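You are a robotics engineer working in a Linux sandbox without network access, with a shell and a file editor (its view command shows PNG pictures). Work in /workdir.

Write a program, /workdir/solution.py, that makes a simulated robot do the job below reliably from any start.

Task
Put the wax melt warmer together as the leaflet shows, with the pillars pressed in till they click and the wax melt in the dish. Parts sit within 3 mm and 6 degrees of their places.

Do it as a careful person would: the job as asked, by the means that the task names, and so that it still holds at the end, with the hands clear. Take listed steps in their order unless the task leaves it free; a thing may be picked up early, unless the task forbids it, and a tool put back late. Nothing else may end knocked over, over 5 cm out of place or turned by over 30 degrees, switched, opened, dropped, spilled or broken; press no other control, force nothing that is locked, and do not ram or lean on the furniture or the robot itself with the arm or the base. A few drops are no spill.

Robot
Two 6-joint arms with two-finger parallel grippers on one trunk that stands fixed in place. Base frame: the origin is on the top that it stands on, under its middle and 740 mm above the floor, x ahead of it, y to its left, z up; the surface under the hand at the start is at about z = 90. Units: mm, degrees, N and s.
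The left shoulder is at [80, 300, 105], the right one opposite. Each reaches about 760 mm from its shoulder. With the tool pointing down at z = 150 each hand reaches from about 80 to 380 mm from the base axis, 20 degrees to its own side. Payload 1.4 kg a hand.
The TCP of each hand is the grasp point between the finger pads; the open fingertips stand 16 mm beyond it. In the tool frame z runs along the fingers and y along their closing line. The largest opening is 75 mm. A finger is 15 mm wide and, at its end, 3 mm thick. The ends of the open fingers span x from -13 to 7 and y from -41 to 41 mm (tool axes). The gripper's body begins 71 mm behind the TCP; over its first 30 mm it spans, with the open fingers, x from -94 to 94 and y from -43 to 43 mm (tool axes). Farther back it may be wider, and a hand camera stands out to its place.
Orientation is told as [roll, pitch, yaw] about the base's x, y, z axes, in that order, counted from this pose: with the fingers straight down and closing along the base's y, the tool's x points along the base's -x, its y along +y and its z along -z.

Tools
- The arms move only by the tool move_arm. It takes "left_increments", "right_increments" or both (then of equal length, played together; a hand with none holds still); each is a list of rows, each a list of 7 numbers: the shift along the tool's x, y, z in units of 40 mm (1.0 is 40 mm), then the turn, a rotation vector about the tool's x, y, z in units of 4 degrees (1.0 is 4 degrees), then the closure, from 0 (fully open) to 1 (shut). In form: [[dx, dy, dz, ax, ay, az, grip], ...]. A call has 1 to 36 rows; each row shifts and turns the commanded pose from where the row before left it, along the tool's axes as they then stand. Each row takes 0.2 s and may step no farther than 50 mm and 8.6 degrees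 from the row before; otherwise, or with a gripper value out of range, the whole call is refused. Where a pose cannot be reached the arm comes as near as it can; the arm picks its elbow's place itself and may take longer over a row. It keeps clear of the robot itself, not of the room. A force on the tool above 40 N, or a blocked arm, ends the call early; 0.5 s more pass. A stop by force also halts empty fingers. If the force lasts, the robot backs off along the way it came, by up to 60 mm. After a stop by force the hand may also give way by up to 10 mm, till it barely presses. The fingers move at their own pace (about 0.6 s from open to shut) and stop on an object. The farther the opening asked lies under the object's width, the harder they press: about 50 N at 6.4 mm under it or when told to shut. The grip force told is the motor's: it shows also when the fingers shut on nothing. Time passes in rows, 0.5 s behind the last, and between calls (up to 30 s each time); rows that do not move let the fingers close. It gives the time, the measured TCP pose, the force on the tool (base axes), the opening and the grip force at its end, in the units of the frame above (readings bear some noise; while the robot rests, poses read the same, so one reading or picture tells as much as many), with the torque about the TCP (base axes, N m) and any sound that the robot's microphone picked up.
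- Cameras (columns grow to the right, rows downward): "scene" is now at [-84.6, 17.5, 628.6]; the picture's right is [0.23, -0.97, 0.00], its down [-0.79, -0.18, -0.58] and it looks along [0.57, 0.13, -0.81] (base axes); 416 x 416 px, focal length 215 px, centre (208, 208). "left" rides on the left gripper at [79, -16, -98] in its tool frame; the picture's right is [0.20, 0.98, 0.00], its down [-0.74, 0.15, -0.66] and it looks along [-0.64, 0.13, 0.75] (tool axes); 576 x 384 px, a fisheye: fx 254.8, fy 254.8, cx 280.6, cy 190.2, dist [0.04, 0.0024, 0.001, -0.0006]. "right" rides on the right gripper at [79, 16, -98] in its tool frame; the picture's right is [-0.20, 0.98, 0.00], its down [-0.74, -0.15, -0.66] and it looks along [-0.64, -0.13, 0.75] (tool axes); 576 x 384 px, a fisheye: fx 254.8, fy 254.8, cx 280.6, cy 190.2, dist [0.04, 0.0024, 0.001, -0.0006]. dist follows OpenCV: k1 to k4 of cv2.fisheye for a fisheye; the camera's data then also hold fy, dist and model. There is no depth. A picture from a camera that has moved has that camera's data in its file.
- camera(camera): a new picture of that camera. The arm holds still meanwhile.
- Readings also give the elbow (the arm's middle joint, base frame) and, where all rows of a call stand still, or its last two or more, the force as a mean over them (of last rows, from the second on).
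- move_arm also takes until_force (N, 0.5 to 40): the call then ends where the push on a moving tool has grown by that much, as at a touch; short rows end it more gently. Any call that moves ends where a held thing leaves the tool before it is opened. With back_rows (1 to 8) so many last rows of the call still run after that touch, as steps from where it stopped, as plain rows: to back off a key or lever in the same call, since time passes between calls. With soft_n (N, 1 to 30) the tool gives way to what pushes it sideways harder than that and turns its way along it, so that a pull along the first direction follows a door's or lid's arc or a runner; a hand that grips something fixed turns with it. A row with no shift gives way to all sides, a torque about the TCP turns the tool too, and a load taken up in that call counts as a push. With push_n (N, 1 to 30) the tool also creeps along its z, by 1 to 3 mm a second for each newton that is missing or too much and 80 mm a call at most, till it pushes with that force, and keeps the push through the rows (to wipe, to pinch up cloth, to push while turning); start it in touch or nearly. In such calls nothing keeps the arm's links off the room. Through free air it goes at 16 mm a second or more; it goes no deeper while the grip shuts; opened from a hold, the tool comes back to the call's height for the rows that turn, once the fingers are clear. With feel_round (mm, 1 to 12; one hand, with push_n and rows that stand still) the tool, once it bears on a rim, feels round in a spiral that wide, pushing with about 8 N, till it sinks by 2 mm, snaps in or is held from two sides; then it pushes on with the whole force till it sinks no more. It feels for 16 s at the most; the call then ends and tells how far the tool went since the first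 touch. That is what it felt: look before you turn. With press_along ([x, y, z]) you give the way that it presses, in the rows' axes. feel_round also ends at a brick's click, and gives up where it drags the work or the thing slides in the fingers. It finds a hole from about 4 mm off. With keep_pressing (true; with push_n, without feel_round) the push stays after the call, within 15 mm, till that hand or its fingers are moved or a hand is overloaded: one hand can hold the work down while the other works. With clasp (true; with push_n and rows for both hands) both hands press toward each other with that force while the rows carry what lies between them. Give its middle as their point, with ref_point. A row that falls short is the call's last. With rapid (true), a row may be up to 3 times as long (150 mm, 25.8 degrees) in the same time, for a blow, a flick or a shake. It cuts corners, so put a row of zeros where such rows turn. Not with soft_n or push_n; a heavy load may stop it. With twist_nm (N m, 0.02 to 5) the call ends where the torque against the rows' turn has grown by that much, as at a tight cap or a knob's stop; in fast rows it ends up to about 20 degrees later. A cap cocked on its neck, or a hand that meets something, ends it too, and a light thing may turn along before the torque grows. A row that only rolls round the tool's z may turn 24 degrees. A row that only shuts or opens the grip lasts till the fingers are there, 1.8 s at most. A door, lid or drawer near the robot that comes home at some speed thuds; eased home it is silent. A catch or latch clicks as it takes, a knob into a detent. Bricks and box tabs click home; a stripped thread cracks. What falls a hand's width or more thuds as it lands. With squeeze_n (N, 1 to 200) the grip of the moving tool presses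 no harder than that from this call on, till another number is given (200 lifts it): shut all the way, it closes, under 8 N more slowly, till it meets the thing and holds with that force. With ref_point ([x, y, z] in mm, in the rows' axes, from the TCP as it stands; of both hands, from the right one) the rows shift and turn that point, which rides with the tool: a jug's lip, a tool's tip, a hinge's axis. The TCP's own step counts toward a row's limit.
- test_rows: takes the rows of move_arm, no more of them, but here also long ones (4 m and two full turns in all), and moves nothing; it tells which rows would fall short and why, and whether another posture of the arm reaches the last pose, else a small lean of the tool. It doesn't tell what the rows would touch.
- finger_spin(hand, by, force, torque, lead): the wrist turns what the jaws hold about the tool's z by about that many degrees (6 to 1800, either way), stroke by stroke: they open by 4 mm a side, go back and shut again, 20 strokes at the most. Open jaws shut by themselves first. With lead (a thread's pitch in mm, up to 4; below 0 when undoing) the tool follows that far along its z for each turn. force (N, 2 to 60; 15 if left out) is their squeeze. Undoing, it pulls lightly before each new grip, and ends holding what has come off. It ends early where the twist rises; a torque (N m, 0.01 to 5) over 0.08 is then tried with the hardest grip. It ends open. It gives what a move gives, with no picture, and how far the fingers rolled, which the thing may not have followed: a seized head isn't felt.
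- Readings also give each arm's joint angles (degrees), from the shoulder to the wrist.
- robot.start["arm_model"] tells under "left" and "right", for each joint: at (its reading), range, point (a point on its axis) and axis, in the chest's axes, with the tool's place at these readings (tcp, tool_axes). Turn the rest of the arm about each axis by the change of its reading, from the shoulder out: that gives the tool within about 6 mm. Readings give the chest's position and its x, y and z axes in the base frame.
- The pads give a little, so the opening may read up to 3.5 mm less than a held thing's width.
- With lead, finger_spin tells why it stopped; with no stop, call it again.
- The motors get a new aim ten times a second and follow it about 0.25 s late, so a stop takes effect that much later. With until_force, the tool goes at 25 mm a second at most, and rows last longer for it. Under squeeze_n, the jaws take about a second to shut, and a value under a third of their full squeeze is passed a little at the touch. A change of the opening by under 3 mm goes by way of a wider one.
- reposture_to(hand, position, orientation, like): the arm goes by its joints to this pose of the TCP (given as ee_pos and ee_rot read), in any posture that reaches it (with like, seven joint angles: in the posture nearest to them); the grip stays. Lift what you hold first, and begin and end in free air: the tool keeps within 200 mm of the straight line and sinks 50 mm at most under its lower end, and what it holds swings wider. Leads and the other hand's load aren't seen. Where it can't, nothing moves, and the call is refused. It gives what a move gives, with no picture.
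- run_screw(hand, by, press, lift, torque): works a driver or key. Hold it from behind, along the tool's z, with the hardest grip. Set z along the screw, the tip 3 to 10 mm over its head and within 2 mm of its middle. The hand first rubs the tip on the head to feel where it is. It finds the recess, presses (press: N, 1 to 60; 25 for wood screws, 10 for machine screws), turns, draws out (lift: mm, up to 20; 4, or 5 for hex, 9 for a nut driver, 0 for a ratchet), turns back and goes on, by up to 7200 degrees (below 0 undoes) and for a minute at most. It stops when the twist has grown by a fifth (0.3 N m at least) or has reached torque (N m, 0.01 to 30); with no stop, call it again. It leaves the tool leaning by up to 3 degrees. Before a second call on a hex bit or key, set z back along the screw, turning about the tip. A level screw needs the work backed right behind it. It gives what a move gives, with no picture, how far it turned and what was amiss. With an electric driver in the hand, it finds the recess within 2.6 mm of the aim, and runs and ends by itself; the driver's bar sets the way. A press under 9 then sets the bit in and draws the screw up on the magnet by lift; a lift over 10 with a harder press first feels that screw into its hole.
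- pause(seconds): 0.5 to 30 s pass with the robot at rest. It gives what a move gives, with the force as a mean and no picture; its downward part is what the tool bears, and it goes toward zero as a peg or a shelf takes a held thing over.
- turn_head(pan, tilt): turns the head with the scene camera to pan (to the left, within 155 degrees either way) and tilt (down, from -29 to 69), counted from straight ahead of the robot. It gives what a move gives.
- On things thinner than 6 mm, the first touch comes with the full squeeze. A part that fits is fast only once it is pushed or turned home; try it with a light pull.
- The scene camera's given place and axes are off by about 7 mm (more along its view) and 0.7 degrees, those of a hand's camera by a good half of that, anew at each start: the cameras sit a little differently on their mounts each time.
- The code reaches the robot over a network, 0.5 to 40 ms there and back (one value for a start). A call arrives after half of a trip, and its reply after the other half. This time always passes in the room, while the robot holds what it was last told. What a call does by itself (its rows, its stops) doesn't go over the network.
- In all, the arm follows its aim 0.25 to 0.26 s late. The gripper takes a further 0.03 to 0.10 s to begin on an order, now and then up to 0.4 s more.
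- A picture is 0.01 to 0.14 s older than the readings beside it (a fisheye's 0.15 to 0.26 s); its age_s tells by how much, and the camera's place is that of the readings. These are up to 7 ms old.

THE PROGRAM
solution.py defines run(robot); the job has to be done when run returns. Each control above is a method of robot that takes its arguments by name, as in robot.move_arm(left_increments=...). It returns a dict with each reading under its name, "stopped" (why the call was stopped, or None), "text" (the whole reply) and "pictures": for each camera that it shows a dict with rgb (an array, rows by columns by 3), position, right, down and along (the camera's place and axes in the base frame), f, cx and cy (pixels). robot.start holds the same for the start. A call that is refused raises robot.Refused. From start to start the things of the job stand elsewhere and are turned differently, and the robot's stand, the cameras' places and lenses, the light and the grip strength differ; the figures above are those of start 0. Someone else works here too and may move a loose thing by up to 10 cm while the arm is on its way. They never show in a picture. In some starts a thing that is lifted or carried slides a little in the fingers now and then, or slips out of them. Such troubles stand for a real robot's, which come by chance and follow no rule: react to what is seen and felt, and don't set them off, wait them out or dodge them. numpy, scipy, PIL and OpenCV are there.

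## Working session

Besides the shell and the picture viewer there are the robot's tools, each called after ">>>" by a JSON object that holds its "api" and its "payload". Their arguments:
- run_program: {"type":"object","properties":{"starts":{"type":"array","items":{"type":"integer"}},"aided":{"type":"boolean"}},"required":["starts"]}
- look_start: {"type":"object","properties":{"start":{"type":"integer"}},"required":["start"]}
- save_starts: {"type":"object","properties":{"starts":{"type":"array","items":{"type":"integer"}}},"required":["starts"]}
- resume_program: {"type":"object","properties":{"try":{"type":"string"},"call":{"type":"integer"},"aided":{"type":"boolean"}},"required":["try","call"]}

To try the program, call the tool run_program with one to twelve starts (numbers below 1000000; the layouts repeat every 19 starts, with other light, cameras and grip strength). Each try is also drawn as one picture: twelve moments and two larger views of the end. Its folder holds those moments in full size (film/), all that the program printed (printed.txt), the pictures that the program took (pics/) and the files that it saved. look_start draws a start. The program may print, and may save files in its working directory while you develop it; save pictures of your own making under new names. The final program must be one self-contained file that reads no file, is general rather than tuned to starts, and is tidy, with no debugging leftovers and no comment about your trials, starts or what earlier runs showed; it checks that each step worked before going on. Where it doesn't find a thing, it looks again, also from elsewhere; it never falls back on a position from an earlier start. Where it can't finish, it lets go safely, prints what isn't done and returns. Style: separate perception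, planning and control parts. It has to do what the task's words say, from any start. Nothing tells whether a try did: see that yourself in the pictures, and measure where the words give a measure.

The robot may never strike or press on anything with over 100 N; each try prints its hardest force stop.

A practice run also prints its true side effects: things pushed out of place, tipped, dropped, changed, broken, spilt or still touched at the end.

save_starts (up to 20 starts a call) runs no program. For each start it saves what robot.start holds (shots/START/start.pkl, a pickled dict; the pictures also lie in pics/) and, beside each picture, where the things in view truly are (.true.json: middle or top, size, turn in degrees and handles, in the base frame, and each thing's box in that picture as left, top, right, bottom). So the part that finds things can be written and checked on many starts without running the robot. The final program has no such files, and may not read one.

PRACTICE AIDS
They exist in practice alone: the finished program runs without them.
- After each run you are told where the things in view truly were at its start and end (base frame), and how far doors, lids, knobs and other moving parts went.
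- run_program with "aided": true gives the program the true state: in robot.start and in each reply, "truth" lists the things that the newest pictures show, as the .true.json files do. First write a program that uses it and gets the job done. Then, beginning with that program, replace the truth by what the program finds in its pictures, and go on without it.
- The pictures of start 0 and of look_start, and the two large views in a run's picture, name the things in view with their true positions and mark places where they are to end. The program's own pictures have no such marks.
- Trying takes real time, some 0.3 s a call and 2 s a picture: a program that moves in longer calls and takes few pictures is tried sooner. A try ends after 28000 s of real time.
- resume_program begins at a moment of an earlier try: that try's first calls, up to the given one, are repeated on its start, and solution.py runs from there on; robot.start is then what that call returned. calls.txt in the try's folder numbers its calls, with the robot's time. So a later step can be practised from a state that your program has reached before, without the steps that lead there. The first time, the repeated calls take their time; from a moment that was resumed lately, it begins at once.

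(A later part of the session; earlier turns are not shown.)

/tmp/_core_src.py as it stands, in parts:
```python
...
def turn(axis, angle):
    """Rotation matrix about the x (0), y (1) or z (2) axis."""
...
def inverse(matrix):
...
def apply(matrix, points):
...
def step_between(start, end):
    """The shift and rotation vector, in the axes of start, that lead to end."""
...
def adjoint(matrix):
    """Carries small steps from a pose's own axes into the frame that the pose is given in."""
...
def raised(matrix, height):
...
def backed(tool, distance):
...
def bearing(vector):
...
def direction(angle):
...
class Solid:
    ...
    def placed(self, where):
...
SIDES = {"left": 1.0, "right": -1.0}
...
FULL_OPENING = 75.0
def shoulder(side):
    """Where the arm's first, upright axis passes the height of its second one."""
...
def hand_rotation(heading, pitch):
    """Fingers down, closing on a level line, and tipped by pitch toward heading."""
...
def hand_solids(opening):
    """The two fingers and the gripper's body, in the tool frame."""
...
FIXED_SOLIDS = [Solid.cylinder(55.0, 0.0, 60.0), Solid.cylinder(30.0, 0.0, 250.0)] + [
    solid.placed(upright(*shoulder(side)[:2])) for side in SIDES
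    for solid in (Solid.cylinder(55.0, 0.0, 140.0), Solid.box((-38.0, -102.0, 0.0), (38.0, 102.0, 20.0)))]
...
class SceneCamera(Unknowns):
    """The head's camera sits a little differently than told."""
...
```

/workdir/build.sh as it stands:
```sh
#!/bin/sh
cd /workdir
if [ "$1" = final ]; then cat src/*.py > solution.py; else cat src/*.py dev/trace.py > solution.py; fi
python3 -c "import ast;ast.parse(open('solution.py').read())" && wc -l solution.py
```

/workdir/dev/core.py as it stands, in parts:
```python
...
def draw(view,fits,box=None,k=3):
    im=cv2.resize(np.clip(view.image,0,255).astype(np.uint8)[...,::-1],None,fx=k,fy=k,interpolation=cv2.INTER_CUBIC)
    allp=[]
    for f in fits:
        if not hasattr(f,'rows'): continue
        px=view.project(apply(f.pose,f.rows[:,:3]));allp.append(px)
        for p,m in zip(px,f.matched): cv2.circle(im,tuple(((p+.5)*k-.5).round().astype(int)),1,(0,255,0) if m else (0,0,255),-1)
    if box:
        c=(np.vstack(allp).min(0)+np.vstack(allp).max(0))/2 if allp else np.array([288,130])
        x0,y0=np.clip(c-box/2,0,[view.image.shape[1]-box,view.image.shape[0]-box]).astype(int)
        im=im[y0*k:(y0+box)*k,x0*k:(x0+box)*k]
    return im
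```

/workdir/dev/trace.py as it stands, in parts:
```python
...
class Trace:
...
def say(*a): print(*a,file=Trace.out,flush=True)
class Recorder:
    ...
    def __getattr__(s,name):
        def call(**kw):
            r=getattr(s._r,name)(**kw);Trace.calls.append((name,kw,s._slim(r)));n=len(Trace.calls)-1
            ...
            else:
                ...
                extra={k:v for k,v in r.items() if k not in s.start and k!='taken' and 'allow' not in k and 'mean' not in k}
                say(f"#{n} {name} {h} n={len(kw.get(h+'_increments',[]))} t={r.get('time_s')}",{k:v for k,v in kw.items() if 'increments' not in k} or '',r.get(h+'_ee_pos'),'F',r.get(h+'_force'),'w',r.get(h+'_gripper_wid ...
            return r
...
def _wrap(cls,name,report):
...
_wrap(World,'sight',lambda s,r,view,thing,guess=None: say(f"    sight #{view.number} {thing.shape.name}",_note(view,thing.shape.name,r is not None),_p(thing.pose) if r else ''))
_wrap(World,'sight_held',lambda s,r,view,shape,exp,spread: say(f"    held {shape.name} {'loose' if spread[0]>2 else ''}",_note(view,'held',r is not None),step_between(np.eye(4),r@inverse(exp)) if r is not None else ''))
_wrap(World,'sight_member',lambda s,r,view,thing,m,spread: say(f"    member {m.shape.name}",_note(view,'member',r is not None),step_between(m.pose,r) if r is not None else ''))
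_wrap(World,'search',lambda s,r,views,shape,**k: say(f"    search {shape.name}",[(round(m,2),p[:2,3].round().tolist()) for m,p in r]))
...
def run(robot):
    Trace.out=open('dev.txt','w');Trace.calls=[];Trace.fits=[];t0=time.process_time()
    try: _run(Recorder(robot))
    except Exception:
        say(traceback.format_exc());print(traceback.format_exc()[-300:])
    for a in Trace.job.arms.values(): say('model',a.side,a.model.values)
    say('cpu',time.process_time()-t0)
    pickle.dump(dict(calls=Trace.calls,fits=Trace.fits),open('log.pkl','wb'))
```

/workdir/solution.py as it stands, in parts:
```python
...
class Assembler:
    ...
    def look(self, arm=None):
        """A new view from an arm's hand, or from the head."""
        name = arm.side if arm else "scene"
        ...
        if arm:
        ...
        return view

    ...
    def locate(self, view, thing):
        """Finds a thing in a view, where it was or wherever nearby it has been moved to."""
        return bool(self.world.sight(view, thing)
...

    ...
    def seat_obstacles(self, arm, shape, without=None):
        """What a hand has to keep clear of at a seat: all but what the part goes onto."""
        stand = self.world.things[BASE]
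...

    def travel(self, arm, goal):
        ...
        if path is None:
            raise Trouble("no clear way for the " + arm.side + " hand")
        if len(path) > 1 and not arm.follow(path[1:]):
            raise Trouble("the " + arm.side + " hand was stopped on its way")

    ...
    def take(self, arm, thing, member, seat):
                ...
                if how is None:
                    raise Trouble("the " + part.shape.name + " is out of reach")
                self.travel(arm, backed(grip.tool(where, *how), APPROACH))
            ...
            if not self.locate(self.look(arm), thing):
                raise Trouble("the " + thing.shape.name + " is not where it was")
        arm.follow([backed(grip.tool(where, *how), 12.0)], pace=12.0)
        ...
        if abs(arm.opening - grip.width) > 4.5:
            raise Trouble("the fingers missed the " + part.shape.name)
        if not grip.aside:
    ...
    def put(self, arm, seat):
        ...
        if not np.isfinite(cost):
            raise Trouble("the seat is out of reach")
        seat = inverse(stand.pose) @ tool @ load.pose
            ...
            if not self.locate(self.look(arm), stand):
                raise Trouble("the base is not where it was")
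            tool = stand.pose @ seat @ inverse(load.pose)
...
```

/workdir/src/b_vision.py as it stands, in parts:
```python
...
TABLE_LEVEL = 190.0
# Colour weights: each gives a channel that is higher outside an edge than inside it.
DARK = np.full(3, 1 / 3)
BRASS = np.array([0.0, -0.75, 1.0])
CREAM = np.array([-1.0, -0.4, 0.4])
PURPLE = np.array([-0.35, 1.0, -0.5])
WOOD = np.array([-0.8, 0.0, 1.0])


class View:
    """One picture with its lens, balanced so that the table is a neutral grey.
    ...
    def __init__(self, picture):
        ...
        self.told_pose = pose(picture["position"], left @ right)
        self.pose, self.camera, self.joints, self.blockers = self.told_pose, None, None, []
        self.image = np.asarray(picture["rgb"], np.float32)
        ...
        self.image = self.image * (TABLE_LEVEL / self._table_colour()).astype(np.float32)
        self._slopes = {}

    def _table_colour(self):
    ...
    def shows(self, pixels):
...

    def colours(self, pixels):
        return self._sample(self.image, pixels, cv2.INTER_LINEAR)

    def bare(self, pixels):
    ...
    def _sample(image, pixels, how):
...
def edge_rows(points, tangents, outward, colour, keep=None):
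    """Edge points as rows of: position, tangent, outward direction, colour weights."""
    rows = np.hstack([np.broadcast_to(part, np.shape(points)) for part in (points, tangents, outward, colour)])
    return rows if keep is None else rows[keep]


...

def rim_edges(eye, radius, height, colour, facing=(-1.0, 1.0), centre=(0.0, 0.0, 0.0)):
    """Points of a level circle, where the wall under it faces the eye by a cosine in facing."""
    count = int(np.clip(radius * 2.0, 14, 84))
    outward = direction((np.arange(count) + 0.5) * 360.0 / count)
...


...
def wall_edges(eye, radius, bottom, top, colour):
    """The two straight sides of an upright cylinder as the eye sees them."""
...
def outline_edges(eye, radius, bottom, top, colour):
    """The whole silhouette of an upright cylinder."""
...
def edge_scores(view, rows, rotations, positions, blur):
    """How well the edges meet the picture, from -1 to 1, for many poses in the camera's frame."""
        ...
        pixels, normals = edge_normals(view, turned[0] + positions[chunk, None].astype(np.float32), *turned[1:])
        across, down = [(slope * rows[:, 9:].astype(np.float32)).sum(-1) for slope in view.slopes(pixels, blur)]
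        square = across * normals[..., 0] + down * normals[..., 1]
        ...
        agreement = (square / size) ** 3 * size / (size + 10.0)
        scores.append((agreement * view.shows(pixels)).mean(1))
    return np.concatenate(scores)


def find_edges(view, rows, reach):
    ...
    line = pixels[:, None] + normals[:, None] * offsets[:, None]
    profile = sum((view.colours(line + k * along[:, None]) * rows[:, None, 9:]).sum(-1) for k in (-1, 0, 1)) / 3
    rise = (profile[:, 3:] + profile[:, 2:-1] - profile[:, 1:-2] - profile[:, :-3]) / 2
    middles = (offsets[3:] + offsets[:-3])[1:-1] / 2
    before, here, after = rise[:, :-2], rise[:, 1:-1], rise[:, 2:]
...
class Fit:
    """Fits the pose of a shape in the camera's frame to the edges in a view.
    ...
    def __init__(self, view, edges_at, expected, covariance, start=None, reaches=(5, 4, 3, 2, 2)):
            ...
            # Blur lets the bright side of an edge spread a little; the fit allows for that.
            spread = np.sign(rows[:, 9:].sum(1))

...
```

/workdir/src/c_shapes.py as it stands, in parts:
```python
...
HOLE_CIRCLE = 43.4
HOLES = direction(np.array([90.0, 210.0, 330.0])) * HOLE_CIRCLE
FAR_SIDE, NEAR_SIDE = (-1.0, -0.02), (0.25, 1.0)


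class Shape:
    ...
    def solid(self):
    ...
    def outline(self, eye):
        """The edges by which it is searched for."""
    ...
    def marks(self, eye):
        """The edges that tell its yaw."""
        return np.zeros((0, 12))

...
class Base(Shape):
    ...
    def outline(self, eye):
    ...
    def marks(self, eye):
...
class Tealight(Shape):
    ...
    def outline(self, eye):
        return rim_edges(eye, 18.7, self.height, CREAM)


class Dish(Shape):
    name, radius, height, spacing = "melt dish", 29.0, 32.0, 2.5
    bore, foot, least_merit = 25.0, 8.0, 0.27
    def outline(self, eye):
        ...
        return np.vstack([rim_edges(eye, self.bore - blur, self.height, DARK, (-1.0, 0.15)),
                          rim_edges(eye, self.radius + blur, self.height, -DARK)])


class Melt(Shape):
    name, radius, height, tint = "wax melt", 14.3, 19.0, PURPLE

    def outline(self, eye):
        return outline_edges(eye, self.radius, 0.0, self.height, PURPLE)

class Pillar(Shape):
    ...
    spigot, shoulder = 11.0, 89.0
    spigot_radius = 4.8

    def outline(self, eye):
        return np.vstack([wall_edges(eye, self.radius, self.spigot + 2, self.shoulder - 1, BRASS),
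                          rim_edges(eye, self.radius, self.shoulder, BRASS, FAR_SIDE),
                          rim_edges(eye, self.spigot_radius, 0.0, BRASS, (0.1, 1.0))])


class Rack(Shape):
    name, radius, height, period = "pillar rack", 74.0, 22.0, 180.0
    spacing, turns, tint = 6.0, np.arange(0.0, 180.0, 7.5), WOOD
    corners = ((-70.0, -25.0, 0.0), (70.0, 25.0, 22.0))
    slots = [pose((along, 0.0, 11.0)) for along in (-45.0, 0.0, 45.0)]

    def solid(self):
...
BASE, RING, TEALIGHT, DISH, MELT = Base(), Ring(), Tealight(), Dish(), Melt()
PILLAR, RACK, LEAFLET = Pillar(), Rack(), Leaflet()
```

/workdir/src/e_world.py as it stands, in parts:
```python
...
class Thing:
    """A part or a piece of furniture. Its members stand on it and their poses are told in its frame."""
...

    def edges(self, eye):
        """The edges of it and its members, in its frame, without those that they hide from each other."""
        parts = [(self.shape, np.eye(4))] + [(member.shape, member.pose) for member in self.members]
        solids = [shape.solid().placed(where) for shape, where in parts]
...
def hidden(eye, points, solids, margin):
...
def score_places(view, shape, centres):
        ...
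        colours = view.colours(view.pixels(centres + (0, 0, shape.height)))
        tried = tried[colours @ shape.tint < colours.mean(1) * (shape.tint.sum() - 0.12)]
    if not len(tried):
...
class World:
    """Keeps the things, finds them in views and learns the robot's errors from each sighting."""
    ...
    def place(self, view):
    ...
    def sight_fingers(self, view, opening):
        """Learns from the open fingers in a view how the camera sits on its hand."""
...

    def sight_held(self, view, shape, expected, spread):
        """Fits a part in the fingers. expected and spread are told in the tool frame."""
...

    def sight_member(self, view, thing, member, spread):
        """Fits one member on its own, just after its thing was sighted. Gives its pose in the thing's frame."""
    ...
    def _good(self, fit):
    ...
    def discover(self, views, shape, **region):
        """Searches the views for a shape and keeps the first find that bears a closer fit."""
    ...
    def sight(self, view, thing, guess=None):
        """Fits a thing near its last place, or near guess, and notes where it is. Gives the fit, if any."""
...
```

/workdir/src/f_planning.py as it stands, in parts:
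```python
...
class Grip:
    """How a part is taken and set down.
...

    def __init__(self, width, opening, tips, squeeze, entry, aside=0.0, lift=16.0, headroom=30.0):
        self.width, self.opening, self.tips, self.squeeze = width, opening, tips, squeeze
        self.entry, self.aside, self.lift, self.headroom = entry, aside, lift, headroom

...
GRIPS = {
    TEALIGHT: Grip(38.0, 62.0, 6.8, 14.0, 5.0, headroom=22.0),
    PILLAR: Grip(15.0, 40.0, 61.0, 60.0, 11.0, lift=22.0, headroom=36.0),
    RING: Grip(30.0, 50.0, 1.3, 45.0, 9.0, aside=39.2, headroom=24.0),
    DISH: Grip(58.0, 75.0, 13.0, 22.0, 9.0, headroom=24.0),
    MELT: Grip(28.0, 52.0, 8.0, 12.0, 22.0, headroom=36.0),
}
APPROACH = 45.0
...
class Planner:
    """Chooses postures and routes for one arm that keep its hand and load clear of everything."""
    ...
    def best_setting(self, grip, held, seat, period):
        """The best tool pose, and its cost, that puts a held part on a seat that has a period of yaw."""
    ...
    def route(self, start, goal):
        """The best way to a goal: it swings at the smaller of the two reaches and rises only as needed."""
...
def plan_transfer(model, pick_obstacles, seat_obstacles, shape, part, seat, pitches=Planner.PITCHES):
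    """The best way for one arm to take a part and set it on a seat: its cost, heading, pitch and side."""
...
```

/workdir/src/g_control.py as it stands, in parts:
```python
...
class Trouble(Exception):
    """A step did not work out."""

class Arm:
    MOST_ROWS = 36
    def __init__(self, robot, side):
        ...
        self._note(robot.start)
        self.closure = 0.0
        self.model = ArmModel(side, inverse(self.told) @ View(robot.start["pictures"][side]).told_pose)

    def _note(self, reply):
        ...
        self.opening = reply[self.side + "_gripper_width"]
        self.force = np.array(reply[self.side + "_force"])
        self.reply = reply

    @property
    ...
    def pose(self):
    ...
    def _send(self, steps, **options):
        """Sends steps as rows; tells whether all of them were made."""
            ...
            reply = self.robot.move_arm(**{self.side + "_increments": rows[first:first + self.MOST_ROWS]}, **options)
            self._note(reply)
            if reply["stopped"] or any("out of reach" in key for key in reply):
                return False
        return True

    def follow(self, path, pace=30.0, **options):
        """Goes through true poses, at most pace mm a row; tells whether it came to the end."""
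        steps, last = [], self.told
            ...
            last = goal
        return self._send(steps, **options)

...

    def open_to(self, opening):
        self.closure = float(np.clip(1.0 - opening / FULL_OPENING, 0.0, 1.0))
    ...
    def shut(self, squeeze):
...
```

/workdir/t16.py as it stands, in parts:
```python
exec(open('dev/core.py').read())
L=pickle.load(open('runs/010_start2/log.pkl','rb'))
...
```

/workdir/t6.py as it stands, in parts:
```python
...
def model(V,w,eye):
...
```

View /workdir/v/sv.png

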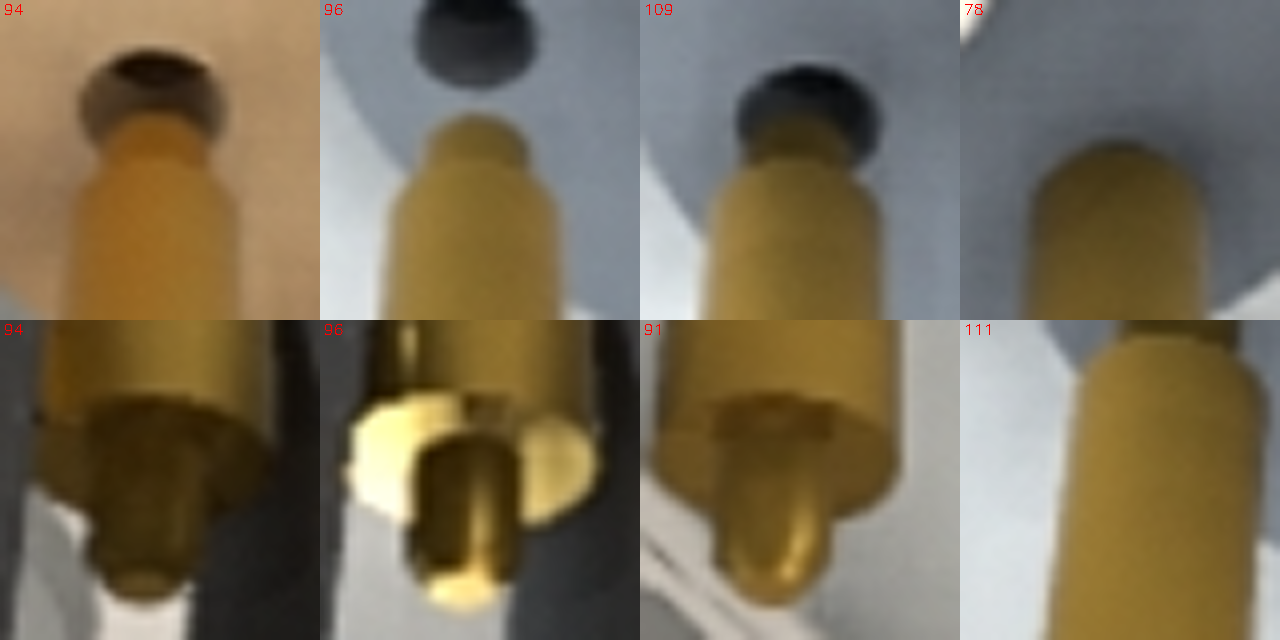

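```bash
cd /workdir && python3 sv.py 2 30,33,35,41,183,185 288 150 200 170 2.3
```

```text
(782, 1380, 3)
```

View /workdir/v/sv.png

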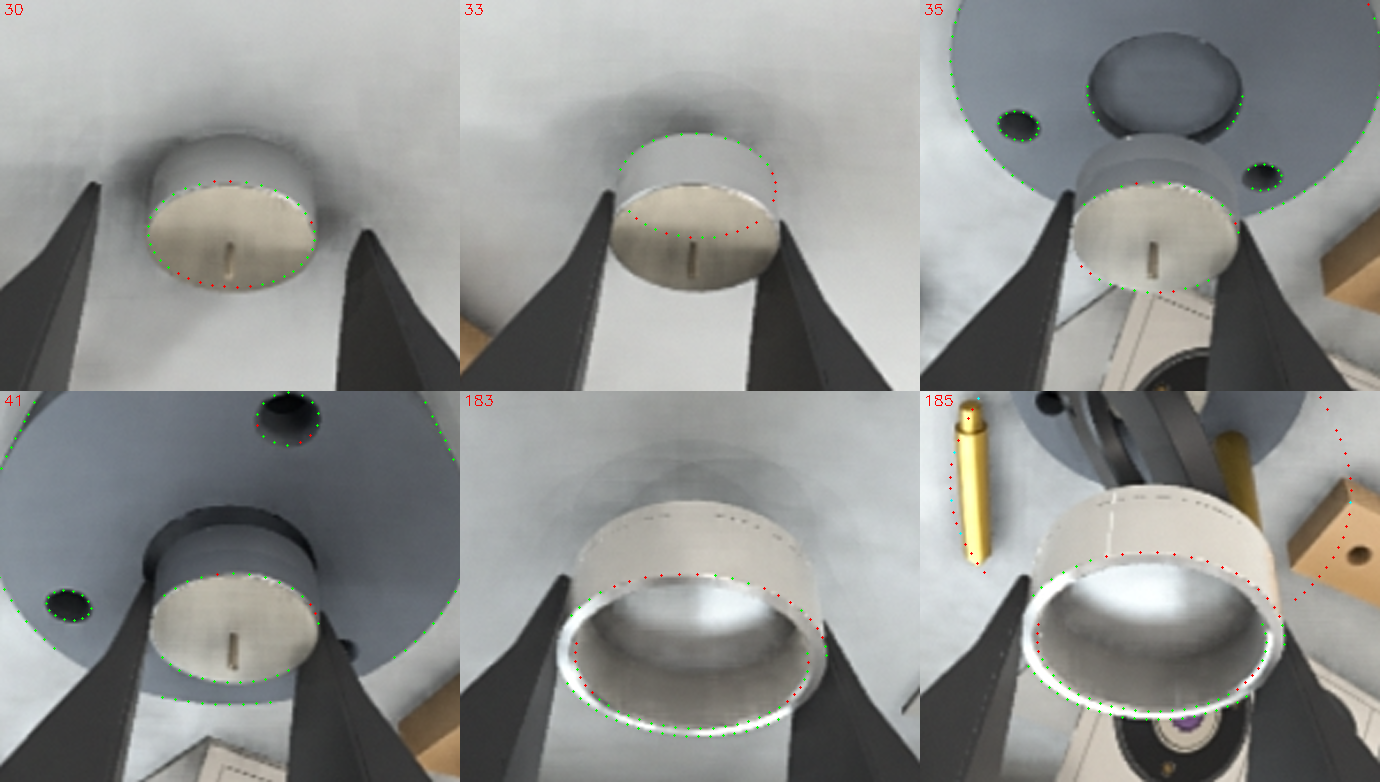

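```bash
cd /workdir && python3 - <<'EOF'
import re
def sub(f,a,b,n=1):
    s=open(f).read()
    assert s.count(a)>=1,(f,a)
    if n==1: assert s.count(a)==1,(f,a,s.count(a))
    open(f,'w').write(s.replace(a,b))
f='src/b_vision.py'
sub(f,'''# Colour weights: each gives a channel that is higher outside an edge than inside it.
DARK = np.full(3, 1 / 3)
BRASS = np.array([0.0, -0.75, 1.0])
CREAM = np.array([-1.0, -0.4, 0.4])
PURPLE = np.array([-0.35, 1.0, -0.5])
WOOD = np.array([-0.8, 0.0, 1.0])
''','''# Weights of red, green, blue and warmth (red beyond blue) that give a value which is higher outside
# an edge than inside it. The last number is 1 where it may be either way round.
DARK = np.array([1 / 3, 1 / 3, 1 / 3, 0.0, 0.0])
EITHER = np.array([1 / 3, 1 / 3, 1 / 3, 0.0, 1.0])
WARM = np.array([0.0, 0.0, 0.0, -1.0, 0.0])
BRASS = np.array([0.0, -0.75, 1.0, 0.0, 0.0])
CREAM = np.array([-1.0, -0.4, 0.4, 0.0, 0.0])
PURPLE = np.array([-0.35, 1.0, -0.5, 0.0, 0.0])
WOOD = np.array([-0.8, 0.0, 1.0, 0.0, 0.0])
WEIGHTS, TWO_WAY = slice(9, 13), 13
''')
sub(f,'''        self._slopes = {}
''','''        self.image = np.dstack([self.image, np.maximum(self.image[..., 0] - self.image[..., 2], 0.0)])
        self._slopes = {}
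''')
sub(f,'''    def colours(self, pixels):
        return self._sample(self.image, pixels, cv2.INTER_LINEAR)
''','''    def channels(self, pixels):
        return self._sample(self.image, pixels, cv2.INTER_LINEAR)

    def colours(self, pixels):
        return self.channels(pixels)[..., :3]
''')
sub(f,'''    rows = np.hstack([np.broadcast_to(part, np.shape(points)) for part in (points, tangents, outward, colour)])
''','''    rows = np.hstack([np.broadcast_to(part, (len(points), np.shape(part)[-1]))
                      for part in (points, tangents, outward, colour)])
''')
sub(f,'''(slope * rows[:, 9:].astype(np.float32)).sum(-1)''','''(slope * rows[:, WEIGHTS].astype(np.float32)).sum(-1)''')
sub(f,'''        scores.append((agreement * view.shows(pixels)).mean(1))''','''        agreement = np.where(rows[:, TWO_WAY] > 0, 1.3 * np.abs(agreement) - 0.3, agreement)
        scores.append((agreement * view.shows(pixels)).mean(1))''')
sub(f,'''    profile = sum((view.colours(line + k * along[:, None]) * rows[:, None, 9:]).sum(-1) for k in (-1, 0, 1)) / 3
    rise = (profile[:, 3:] + profile[:, 2:-1] - profile[:, 1:-2] - profile[:, :-3]) / 2
''','''    profile = sum((view.channels(line + k * along[:, None]) * rows[:, None, WEIGHTS]).sum(-1) for k in (-1, 0, 1)) / 3
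    rise = (profile[:, 3:] + profile[:, 2:-1] - profile[:, 1:-2] - profile[:, :-3]) / 2
    rise = np.where(rows[:, TWO_WAY, None] > 0, np.abs(rise), rise)
''')
sub(f,'''spread = np.sign(rows[:, 9:].sum(1))''','''spread = np.sign(rows[:, WEIGHTS][:, :3].sum(1)) * (1.0 - rows[:, TWO_WAY])''')
sub('src/c_shapes.py','np.zeros((0, 12))','np.zeros((0, 14))')
sub('src/e_world.py','colours @ shape.tint < colours.mean(1) * (shape.tint.sum() - 0.12)','colours @ shape.tint[:3] < colours.mean(1) * (shape.tint.sum() - 0.12)')
sub('dev/core.py','np.clip(view.image,0,255)','np.clip(view.image[...,:3],0,255)')
EOF
cat > dev/replay.py <<'EOF'
"""helpers to load logged pictures"""
def load(d):
    if not str(d).startswith('runs'): d=sorted(glob.glob(f'/workdir/runs/*_start{d}'))[-1]
    return pickle.load(open(d+'/log.pkl','rb'))
def logged_view(L,n):
    p=dict(list(L['calls'][n][2]['pictures'].values())[0]);p['rgb']=cv2.imdecode(p['rgb'],1);return View(p)
EOF
python3 - <<'EOF'
import pickle,cv2,numpy as np
L=pickle.load(open('/workdir/runs/010_start2/log.pkl','rb'))
def pic(n): return cv2.imdecode(list(L['calls'][n][2]['pictures'].values())[0]['rgb'],1)[...,::-1]
def crop(n,cx,cy,w,h,k): 
    im=cv2.resize(pic(n)[cy-h:cy+h,cx-w:cx+w],None,fx=k,fy=k,interpolation=cv2.INTER_CUBIC).copy();cv2.putText(im,str(n),(3,14),0,.5,(0,0,255),1);return im
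cv2.imwrite('/workdir/v/a.png',np.hstack([crop(176,288,145,80,70,4),crop(166,200,150,160,140,2)]))
EOF
```

```text
(no output)
```

View /workdir/v/a.png

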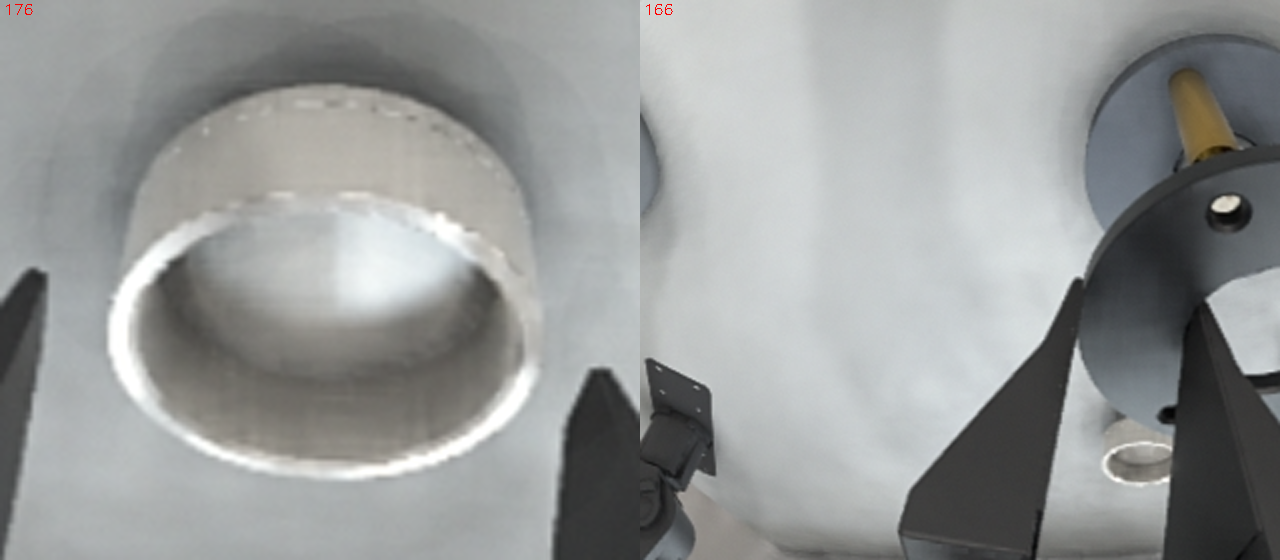

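```bash
cd /workdir && python3 - <<'EOF'
def sub(f,a,b):
    s=open(f).read()
    assert s.count(a)==1,(f,a,s.count(a))
    open(f,'w').write(s.replace(a,b))
f='src/c_shapes.py'
sub(f,'''    def edges(self, eye):
        return np.vstack([self.outline(eye), self.marks(eye)])
''','''    def close_up(self, eye):
        """The edges that are fitted from near by."""
        return self.outline(eye)

    def edges(self, eye):
        return np.vstack([self.close_up(eye) if np.linalg.norm(eye) < NEAR else self.outline(eye), self.marks(eye)])
''')
sub(f,'''FAR_SIDE, NEAR_SIDE = (-1.0, -0.02), (0.25, 1.0)
''','''FAR_SIDE, NEAR_SIDE = (-1.0, -0.02), (0.25, 1.0)
NEAR = 230.0
''')
sub(f,'''        return rim_edges(eye, 18.7, self.height, CREAM)
''','''        return rim_edges(eye, 18.7, self.height, CREAM)

    def close_up(self, eye):
        return np.vstack([rim_edges(eye, 18.6, self.height, WARM), outline_edges(eye, self.radius, 0.0, self.height, EITHER)])
''')
sub(f,'''                          rim_edges(eye, self.radius + blur, self.height, -DARK)])
''','''                          rim_edges(eye, self.radius + blur, self.height, -DARK)])

    def close_up(self, eye):
        return np.vstack([rim_edges(eye, 26.0, 31.0, DARK, (-1.0, 0.0)),
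                          rim_edges(eye, 28.6, 31.3, -DARK, FAR_SIDE),
                          rim_edges(eye, 28.6, 8.5, EITHER, (0.02, 1.0)),
                          wall_edges(eye, self.radius, 11.0, 30.0, EITHER)])
''')
sub(f,'''        return np.vstack([wall_edges(eye, self.radius, self.spigot + 2, self.shoulder - 1, BRASS),
                          rim_edges(eye, self.radius, self.shoulder, BRASS, FAR_SIDE),
                          rim_edges(eye, self.spigot_radius, 0.0, BRASS, (0.1, 1.0))])
''','''        return np.vstack([wall_edges(eye, self.radius, self.spigot + 2, self.shoulder - 1, BRASS),
                          rim_edges(eye, self.radius, self.shoulder, BRASS, FAR_SIDE)])

    def close_up(self, eye):
        slant = np.hypot(*eye[:2]) / np.linalg.norm(eye)
        return np.vstack([wall_edges(eye, self.radius, self.spigot + 2, self.shoulder - 1, BRASS),
                          rim_edges(eye, self.radius, self.shoulder, WARM, (-0.7 * slant, 0.0), count=36),
                          rim_edges(eye, self.radius, self.spigot, WARM, (0.0, 0.6 * slant), count=36),
                          rim_edges(eye, 4.8, 0.8, WARM, (0.3 * slant, 1.0), count=30),
                          rim_edges(eye, 2.2, self.height, WARM, (-1.0, -0.3 * slant), count=18)])
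''')
sub(f,'''    spigot_radius = 4.8
''','')
f='src/b_vision.py'
sub(f,'centre=(0.0, 0.0, 0.0)):','centre=(0.0, 0.0, 0.0), count=None):')
sub(f,'count = int(np.clip(radius * 2.0, 14, 84))','count = count or int(np.clip(radius * 2.0, 14, 84))')

f='src/e_world.py'
s=open(f).read()
a=s.index('    def sight_held');b=s.index('    def sight_member')
s=s[:a]+'''    def sight_held(self, view, load):
        """Fits a part in the fingers, also if it has slid or turned there. Tells whether it was seen."""
        to_camera, carry = inverse(view.camera.mount), adjoint(inverse(load.gripped))

        def edges_at(where):
            rows = load.shape.edges(inverse(where)[:3, 3])
            return rows[~hidden(np.zeros(3), apply(where, rows[:, :3]), view.fingers, 0.5)]

        def fitted(expected, spread):
            return Fit(view, edges_at, to_camera @ expected, (carry * np.square(spread)) @ carry.T, reaches=(3, 3, 2, 2))

        fit = fitted(load.gripped, load.spread)
        down = -(view.pose @ to_camera)[2, :3] * (1.0, 0.0, 1.0)
        slips = np.array(list(itertools.product(np.arange(-3.0, 12.1, 1.0), np.arange(-3.0, 3.1, 1.0), np.arange(-20.0, 20.1, 1.0))))
        pinch = pose((0.0, 0.0, 10.0))
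        turned = {angle: pinch @ pose(rotation=turn(1, angle)) @ inverse(pinch) @ load.gripped for angle in set(slips[:, 2])}
        slid = np.array([turned[angle] for angle in slips[:, 2]])
        slid[:, :3, 3] += np.outer(slips[:, 0], down) + np.outer(slips[:, 1], np.cross((0, 1, 0), down))
        seen = to_camera @ slid
        scores = edge_scores(view, edges_at(to_camera @ load.gripped), seen[:, :3, :3], seen[:, :3, 3], 1.0)
        guess = slid[np.argmax(scores - np.abs(slips) @ (0.003, 0.012, 0.003))]
        other = fitted(guess, load.spread)
        if other.count > 1.1 * fit.count + 2 and other.share > fit.share and self._good(other):
            fit, load.gripped = other, view.camera.mount @ other.pose
        self.last = fit
        if self._good(fit):
            load.pose = view.camera.mount @ fit.pose
        return self._good(fit)

'''+s[b:]
open(f,'w').write(s)

f='src/g_control.py'
s=open(f).read()
s=s.replace('''class Arm:''','''class Dropped(Trouble):
    """A part has left the fingers."""


class Arm:''')
s=s.replace('''        self.closure = 0.0
        self.model''','''        self.closure, self.aim, self.clicks = 0.0, self.told, 0
        self.model''')
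s=s.replace('''        self.force = np.array(reply[self.side + "_force"])
        self.reply = reply
''','')
s=s.replace('''            self._note(reply)
            if reply["stopped"] or any("out of reach" in key for key in reply):
                return False
''','''            self._note(reply)
            self.clicks += any(sound in reply.get("heard", "") for sound in ("snap", "click"))
            if self.load and self.opening < self.load.width - 4.0:
                raise Dropped("the " + self.load.shape.name + " slipped out of the fingers")
            if reply["stopped"] or any("out of reach" in key for key in reply):
                return False
''')
a=s.index('        return self._send(steps, **options)');b=s.index('    def open_to')
s=s[:a]+'''        arrived = self._send(steps, **options)
        self.aim = last if arrived else self.told
        return arrived

    def lower(self, goal, force):
        """Goes slowly to goal or till it meets that force, and then stops pressing."""
        self.follow([goal], pace=3.0, until_force=force)
        lead = step_between(self.aim, self.told)
        if np.linalg.norm(lead[:3]) > 1.8:
            self._send([lead])

'''+s[b:]
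open(f,'w').write(s)
EOF
cat > src/h_job.py <<'EOF'


# ======================================================================================
# The job
# ======================================================================================

TEALIGHT_SEAT = pose((0.0, 0.0, 17.0))
PILLAR_SEATS = [pose(hole + (0.0, 0.0, 11.0)) for hole in HOLES]
RING_SEAT = pose((0.0, 0.0, 100.0))
DISH_SEAT = pose((0.0, 0.0, 100.0))
MELT_SEAT = pose((0.0, 0.0, 111.0))


class Assembler:
    FIRM_GRIP = np.array([0.6, 0.25, 0.6, 0.5, 1.0, 0.5])
    RING_GRIP = np.array([0.8, 1.2, 0.6, 2.0, 1.5, 2.0])

    def __init__(self, robot):
        self.robot = robot
        self.arms = {side: Arm(robot, side) for side in SIDES}
        self.scene_camera = SceneCamera()
        self.world = World([arm.model for arm in self.arms.values()] + [self.scene_camera])
        self.finger_views = dict.fromkeys(SIDES, 0)

    # ---- Looking ----

    def look(self, arm=None):
        """A new view from an arm's hand, or from the head."""
        name = arm.side if arm else "scene"
        view = View(self.robot.camera(camera=name)["pictures"][name])
        view.camera = arm.model if arm else self.scene_camera
        if arm:
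            arm.told = view.told_pose @ inverse(arm.model.told_mount)
            view.joints = arm.joints
            if arm.opening > 70.0 and self.finger_views[name] < 4:
                self.finger_views[name] += self.world.sight_fingers(view, arm.opening)
            opening = arm.opening + (3.0 if arm.load else 0.0)
            view.fingers = [solid.placed(inverse(arm.model.mount)) for solid in hand_solids(opening)]
        self.world.place(view)
        others = FIXED_SOLIDS + [solid for other in self.arms.values() if other is not arm for solid in other.solids()]
        view.blockers = view.fingers + [solid.placed(inverse(view.pose)) for solid in others]
        if arm and arm.load:
            self.world.sight_held(view, arm.load)
            view.blockers.append(arm.load.shape.solid().placed(inverse(arm.model.mount) @ arm.load.pose))
        return view

    def locate(self, view, thing):
        """Finds a thing in a view, where it was or wherever nearby it has been moved to."""
        return bool(self.world.sight(view, thing)
                    or self.world.discover([view], thing.shape, centre=thing.pose[:3, 3], reach=150.0, slack=0.0))

    def lookout(self, arm, azimuth, radius=190.0):
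        position = shoulder(arm.side) + radius * direction(azimuth) + (0, 0, 80.0)
        return pose(position, hand_rotation(azimuth, 11.0))

    def survey(self):
        left, right = self.arms["left"], self.arms["right"]
        for arm in (right, left):
            start = arm.pose
            azimuth = bearing(start[:3, 3] - shoulder(arm.side))
            arm.follow([pose((start[0, 3], start[1, 3], max(start[2, 3], 160.0)), hand_rotation(azimuth, 9.0))])
            self.travel(arm, self.lookout(arm, azimuth))
        self.travel(left, self.lookout(left, 85.0))
        views = [self.look()]
        for arm, azimuths in ((left, (50.0, 10.0, -25.0, -60.0)), (right, (50.0, 10.0))):
            for azimuth in azimuths:
                self.travel(arm, self.lookout(arm, azimuth))
                views.append(self.look(arm))
                if azimuth == -60.0:
                    self.travel(arm, self.lookout(arm, -10.0))
                    views.append(self.look())
        heads = [view for view in views if view.camera is self.scene_camera]
        self.world.discover(heads, LEAFLET, slack=5.0)
        for shape, slack in ((RING, 20.0), (BASE, 10.0), (RACK, 10.0), (MELT, 5.0), (DISH, 5.0), (TEALIGHT, 5.0)):
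            self.world.discover(views, shape, slack=slack)
        for thing in self.world.things.values():
            thing.pose = thing.spot.pose

    # ---- Moving ----

    def obstacles(self, arm, without=None):
        others = [solid for other in self.arms.values() if other is not arm for solid in other.solids()]
        return self.world.solids(without) + FIXED_SOLIDS + others

    def seat_obstacles(self, arm, shape, without=None):
        """What a hand has to keep clear of at a seat: all but what the part goes onto."""
        stand = self.world.things[BASE]
        solids = [solid for thing in self.world.things.values() if thing is not stand for solid in thing.solids(without)]
        if shape is PILLAR:
            solids += stand.solids()[1:]
        return solids + FIXED_SOLIDS

    def travel(self, arm, goal):
        load = (arm.load.shape, arm.load.pose) if arm.load else None
        path = Planner(arm.model, self.obstacles(arm), arm.opening, load).route(arm.pose, goal)
        if path is None:
            raise Trouble("no clear way for the " + arm.side + " hand")
        if len(path) > 1 and not arm.follow(path[1:]):
            raise Trouble("the " + arm.side + " hand was stopped on its way")

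    def park(self, arm):
        self.travel(arm, self.lookout(arm, 10.0 * SIDES[arm.side]))

    # ---- Taking and setting ----

    def part_pose(self, thing, member):
        return thing.pose if member is None else thing.pose @ member.pose

    def plan(self, arm, thing, member, seat):
        part = member or thing
        return plan_transfer(arm.model, self.world.solids(part) + FIXED_SOLIDS, self.seat_obstacles(arm, part.shape, part),
                             part.shape, self.part_pose(thing, member), seat)

    def take(self, arm, thing, member, seat):
        part = member or thing
        grip = GRIPS[part.shape]
        arm.open_to(grip.opening)
        planned_for = None
        for _ in range(6):
            where = self.part_pose(thing, member)
            change = step_between(planned_for, where) if planned_for is not None else np.full(6, np.inf)
            if np.linalg.norm(change[:3]) > 12.0 or (part.shape.period and abs(change[5]) > 10.0):
                how, planned_for = self.plan(arm, thing, member, seat)[1], where
                if how is None:
                    raise Trouble("the " + part.shape.name + " is out of reach")
                self.travel(arm, backed(grip.tool(where, *how), APPROACH))
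            else:
                hover = backed(grip.tool(where, *how), APPROACH)
                if np.linalg.norm(hover[:3, 3] - arm.pose[:3, 3]) < 4.0:
                    break
                arm.follow([hover])
            if not self.locate(self.look(arm), thing):
                raise Trouble("the " + thing.shape.name + " is not where it was")
        for distance in (12.0, 0.0):
            arm.follow([backed(grip.tool(where, *how), distance)], pace=8.0)
            view = self.look(arm)
            self.world.sight(view, thing)
            where = self.part_pose(thing, member)
        held = inverse(arm.pose) @ where
        arm.shut(grip.squeeze)
        if abs(arm.opening - grip.width) > 4.5:
            raise Trouble("the fingers missed the " + part.shape.name)
        if not grip.aside:
            held = pose(rotation=turn(0, np.degrees(np.arctan(held[1, 2] / held[2, 2])))) @ held
            held[1, 3] = 0.0
        arm.load = SimpleNamespace(shape=part.shape, gripped=held, pose=held, width=arm.opening,
                                   spread=self.RING_GRIP if grip.aside else self.FIRM_GRIP)
        if member:
            thing.members.remove(member)
        else:
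            del self.world.things[thing.shape]
        arm.follow([raised(arm.pose, grip.lift)], pace=6.0)
        self.look(arm)

    def offset(self, arm, seat):
        """Looks how far the load lies from its seat: sideways, and above it."""
        stand = self.world.things[BASE]
        if not self.locate(self.look(arm), stand):
            raise Trouble("the base is not where it was")
        step = step_between(stand.pose @ seat, arm.pose @ arm.load.pose)
        twist = np.radians(abs(step[5])) * HOLE_CIRCLE if arm.load.shape.period else 0.0
        return np.hypot(step[0], step[1]) + twist, step[2]

    def put(self, arm, seat):
        stand, load = self.world.things[BASE], arm.load
        grip = GRIPS[load.shape]

        def over_seat(height):
            return stand.pose @ raised(seat, height) @ inverse(load.pose)

        for _ in range(3):
            aside = np.inf
            for _ in range(4):
                planner = Planner(arm.model, self.seat_obstacles(arm, load.shape), arm.opening + 10.0)
                tool, cost = planner.best_setting(grip, load.pose, stand.pose @ seat, load.shape.period)
                if not np.isfinite(cost):
                    raise Trouble("the seat is out of reach")
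                seat = inverse(stand.pose) @ tool @ load.pose
                self.travel(arm, raised(tool, grip.headroom))
                if self.offset(arm, seat)[0] < 12.0:
                    break
            for _ in range(4):
                arm.follow([over_seat(grip.entry + 9.0), over_seat(grip.entry + 3.5)], pace=6.0)
                aside, above = self.offset(arm, seat)
                if aside < 1.1:
                    break
            clicks = arm.clicks
            for force in (9.0, 14.0):
                arm.lower(over_seat(-2.0), force)
                aside, above = self.offset(arm, seat)
                if not 2.2 < above < grip.entry - 2.5:
                    break
            if load.shape is PILLAR and above < grip.entry - 2.5:
                for force in (20.0, 34.0):
                    arm.lower(over_seat(-force / 3.0), force)
                    if arm.clicks > clicks:
                        break
                aside, above = self.offset(arm, seat)
            if above < 2.5 or arm.clicks > clicks:
                break
            arm.follow([raised(arm.pose, grip.headroom - above)], pace=6.0)
        else:
            raise Trouble("the " + load.shape.name + " does not go into its seat")
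        member = Thing(load.shape, seat)
        stand.members.append(member)
        arm.load = None
        arm.open_to(min(arm.opening + grip.release, FULL_OPENING))
        arm.follow([raised(arm.pose, grip.lift), backed(raised(arm.pose, grip.lift), 25.0)], pace=10.0)
        view = self.look(arm)
        self.world.sight(view, stand)
        found = self.world.sight_member(view, stand, member, (1.0, 1.0, 0.4, 0.4, 0.4, 1.0))

    def fit_part(self, shape, seat):
        stand, options = self.world.things[BASE], []
        for arm in self.arms.values():
            thing, member = self.world.things[RACK if shape is PILLAR else shape], None
            if shape is PILLAR:
                member = min(thing.members, key=lambda pillar: np.linalg.norm((thing.pose @ pillar.pose)[:3, 3] - shoulder(arm.side)))
                free = [hole for hole in PILLAR_SEATS
                        if all(np.linalg.norm(hole[:3, 3] - other.pose[:3, 3]) > 10.0 for other in stand.members)]
                seat = max(free, key=lambda hole: np.linalg.norm((stand.pose @ hole)[:3, 3] - shoulder(arm.side)))
            cost = self.plan(arm, thing, member, stand.pose @ seat)[0] + (0.0 if arm is self.working else 2.0)
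            options.append((cost, arm, thing, member, seat))
        cost, arm, thing, member, seat = min(options, key=lambda option: option[0])
        if arm is not self.working:
            self.park(self.working)
            self.working = arm
        self.take(arm, thing, member, stand.pose @ seat)
        self.put(arm, seat)

    def run(self):
        self.survey()
        self.working = self.arms["left"]
        for shape, seat in ((TEALIGHT, TEALIGHT_SEAT), (PILLAR, None), (PILLAR, None), (PILLAR, None),
                            (RING, RING_SEAT), (DISH, DISH_SEAT), (MELT, MELT_SEAT)):
            self.fit_part(shape, seat)
        self.park(self.working)


def run(robot):
    Assembler(robot).run()
EOF
python3 - <<'EOF'
def sub(f,a,b):
    s=open(f).read()
    assert s.count(a)==1,(f,a,s.count(a))
    open(f,'w').write(s.replace(a,b))
import os;os.chdir('/workdir')
sub('src/b_vision.py','self.pose, self.camera, self.joints, self.blockers = self.told_pose, None, None, []','self.pose, self.camera, self.joints, self.fingers, self.blockers = self.told_pose, None, None, [], []')
sub('src/f_planning.py','lift=16.0, headroom=30.0):','lift=16.0, headroom=30.0, release=10.0):')
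sub('src/f_planning.py','self.entry, self.aside, self.lift, self.headroom = entry, aside, lift, headroom','self.entry, self.aside, self.lift, self.headroom, self.release = entry, aside, lift, headroom, release')
sub('src/f_planning.py','MELT: Grip(28.0, 52.0, 8.0, 12.0, 22.0, headroom=36.0),','MELT: Grip(28.0, 52.0, 9.0, 12.0, 22.0, headroom=36.0, release=6.0),')
s=open('dev/trace.py').read()
a=s.index("_wrap(World,'sight_held'");b=s.index("_wrap(World,'sight_member'")
s=s[:a]+'''def _held(s,view,load):
    g0=load.gripped
    if not hasattr(load,'first'): load.first=g0
    r=_sh(s,view,load);Trace.last=s.last
    Trace.held.append((view.number,load.shape.name,inverse(view.camera.mount)@load.pose,view.camera.mount,g0,view.pose,[(x.normals,x.offsets) for x in view.fingers]))
    say(f"    held {load.shape.name} {'SLIP' if load.gripped is not g0 else ''}",_note(view,'held',r),step_between(np.eye(4),load.pose@inverse(load.first)));return r
_sh=World.sight_held;World.sight_held=_held
_wrap(Assembler,'offset',lambda s,r,*a: say("    offset",np.array(r)))
'''+s[b:]
s=s.replace("Trace.fits=[];t0","Trace.fits=[];Trace.held=[];t0").replace("fits=Trace.fits)","fits=Trace.fits,held=Trace.held)")
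s=s.replace("r['stopped'] or ''","(r['stopped'] or '')[:95]")
s=s.replace("print(traceback.format_exc()[-300:])","print(traceback.format_exc().strip().split('\\n')[-1][-150:])")
open('dev/trace.py','w').write(s)
EOF
./build.sh
```

```text
1655 solution.py
```

>>> {"api": "run_program", "payload": {"starts": [2,5], "aided": true}}

```text
start 2: the program ran to its end; ended at 224 s after 175 calls; force stops 0; side effects: none; picture: runs/011_start2/film.png
truly, at the start (base frame, mm): slate base middle [311.0, 166.0, 11.0], turned -61.0 degrees; tealight middle [337.0, 357.0, 8.0], turned -148.0 degrees; dish ring middle [177.0, 44.0, 5.0], turned 76.0 degrees; melt dish middle [412.0, -20.0, 16.0], turned -37.0 degrees; wax melt middle [252.0, 405.0, 10.0], turned -4.0 degrees; brass pillar middle [480.0, 308.0, 60.0], turned -130.0 degrees; brass pillar middle [451.0, 273.0, 60.0], turned -130.0 degrees; brass pillar middle [423.0, 239.0, 60.0], turned -130.0 degrees; pillar rack middle [451.0, 273.0, 11.0], turned -130.0 degrees
truly, at the end (base frame, mm): slate base middle [311.0, 166.0, 11.0], turned -61.0 degrees; tealight middle [311.0, 166.0, 25.0], turned 172.0 degrees; dish ring middle [311.0, 166.0, 105.0], turned 59.0 degrees; melt dish middle [311.0, 166.0, 114.0], turned -6.0 degrees; wax melt middle [311.0, 164.0, 123.0], turned -63.0 degrees; brass pillar middle [274.0, 188.0, 60.0], turned -155.0 degrees; brass pillar middle [310.0, 123.0, 60.0], turned -162.0 degrees; brass pillar middle [348.0, 187.0, 60.0], turned -142.0 degrees; pillar rack middle [451.0, 273.0, 11.0], turned -130.0 degrees; warmer leaflet middle [642.0, 179.0, 133.0], turned -143.0 degrees; second window handle middle [555.0, -263.0, 487.0], turned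 to 0.0 degrees (shut 0.0, open 90.0)
truly, parts that move: second window handle turns from 0 (shut) to 90 (open) degrees: 0 at the start, 0 to 0 on the way, 0 at the end

start 5: the program ran to its end; ended at 250 s after 206 calls; force stops 0; side effects: none; picture: runs/011_start5/film.png
truly, at the start (base frame, mm): slate base middle [341.0, 222.0, 11.0], turned 168.0 degrees; tealight middle [310.0, 80.0, 8.0], turned 16.0 degrees; dish ring middle [198.0, -22.0, 5.0], turned -115.0 degrees; melt dish middle [357.0, -100.0, 16.0], turned 53.0 degrees; wax melt middle [327.0, 411.0, 10.0], turned -146.0 degrees; brass pillar middle [550.0, 320.0, 60.0], turned -166.0 degrees; brass pillar middle [506.0, 309.0, 60.0], turned -166.0 degrees; brass pillar middle [463.0, 298.0, 60.0], turned -166.0 degrees; pillar rack middle [506.0, 309.0, 11.0], turned -166.0 degrees; warmer leaflet middle [660.0, 108.0, 133.0], turned -141.0 degrees; second window handle middle [590.0, -228.0, 487.0], turned to 0.0 degrees (shut 0.0, open 90.0)
truly, at the end (base frame, mm): slate base middle [341.0, 222.0, 11.0], turned 168.0 degrees; tealight middle [341.0, 222.0, 25.0], turned 42.0 degrees; dish ring middle [341.0, 222.0, 105.0], turned -72.0 degrees; melt dish middle [341.0, 223.0, 114.0], turned 91.0 degrees; wax melt middle [338.0, 222.0, 123.0], turned 176.0 degrees; brass pillar middle [309.0, 251.0, 60.0], turned -178.0 degrees; brass pillar middle [332.0, 180.0, 60.0], turned 169.0 degrees; brass pillar middle [382.0, 235.0, 60.0], turned -176.0 degrees; pillar rack middle [506.0, 309.0, 11.0], turned -166.0 degrees
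truly, parts that move: second window handle turns from 0 (shut) to 90 (open) degrees: 0 at the start, 0 to 0 on the way, 0 at the end
```

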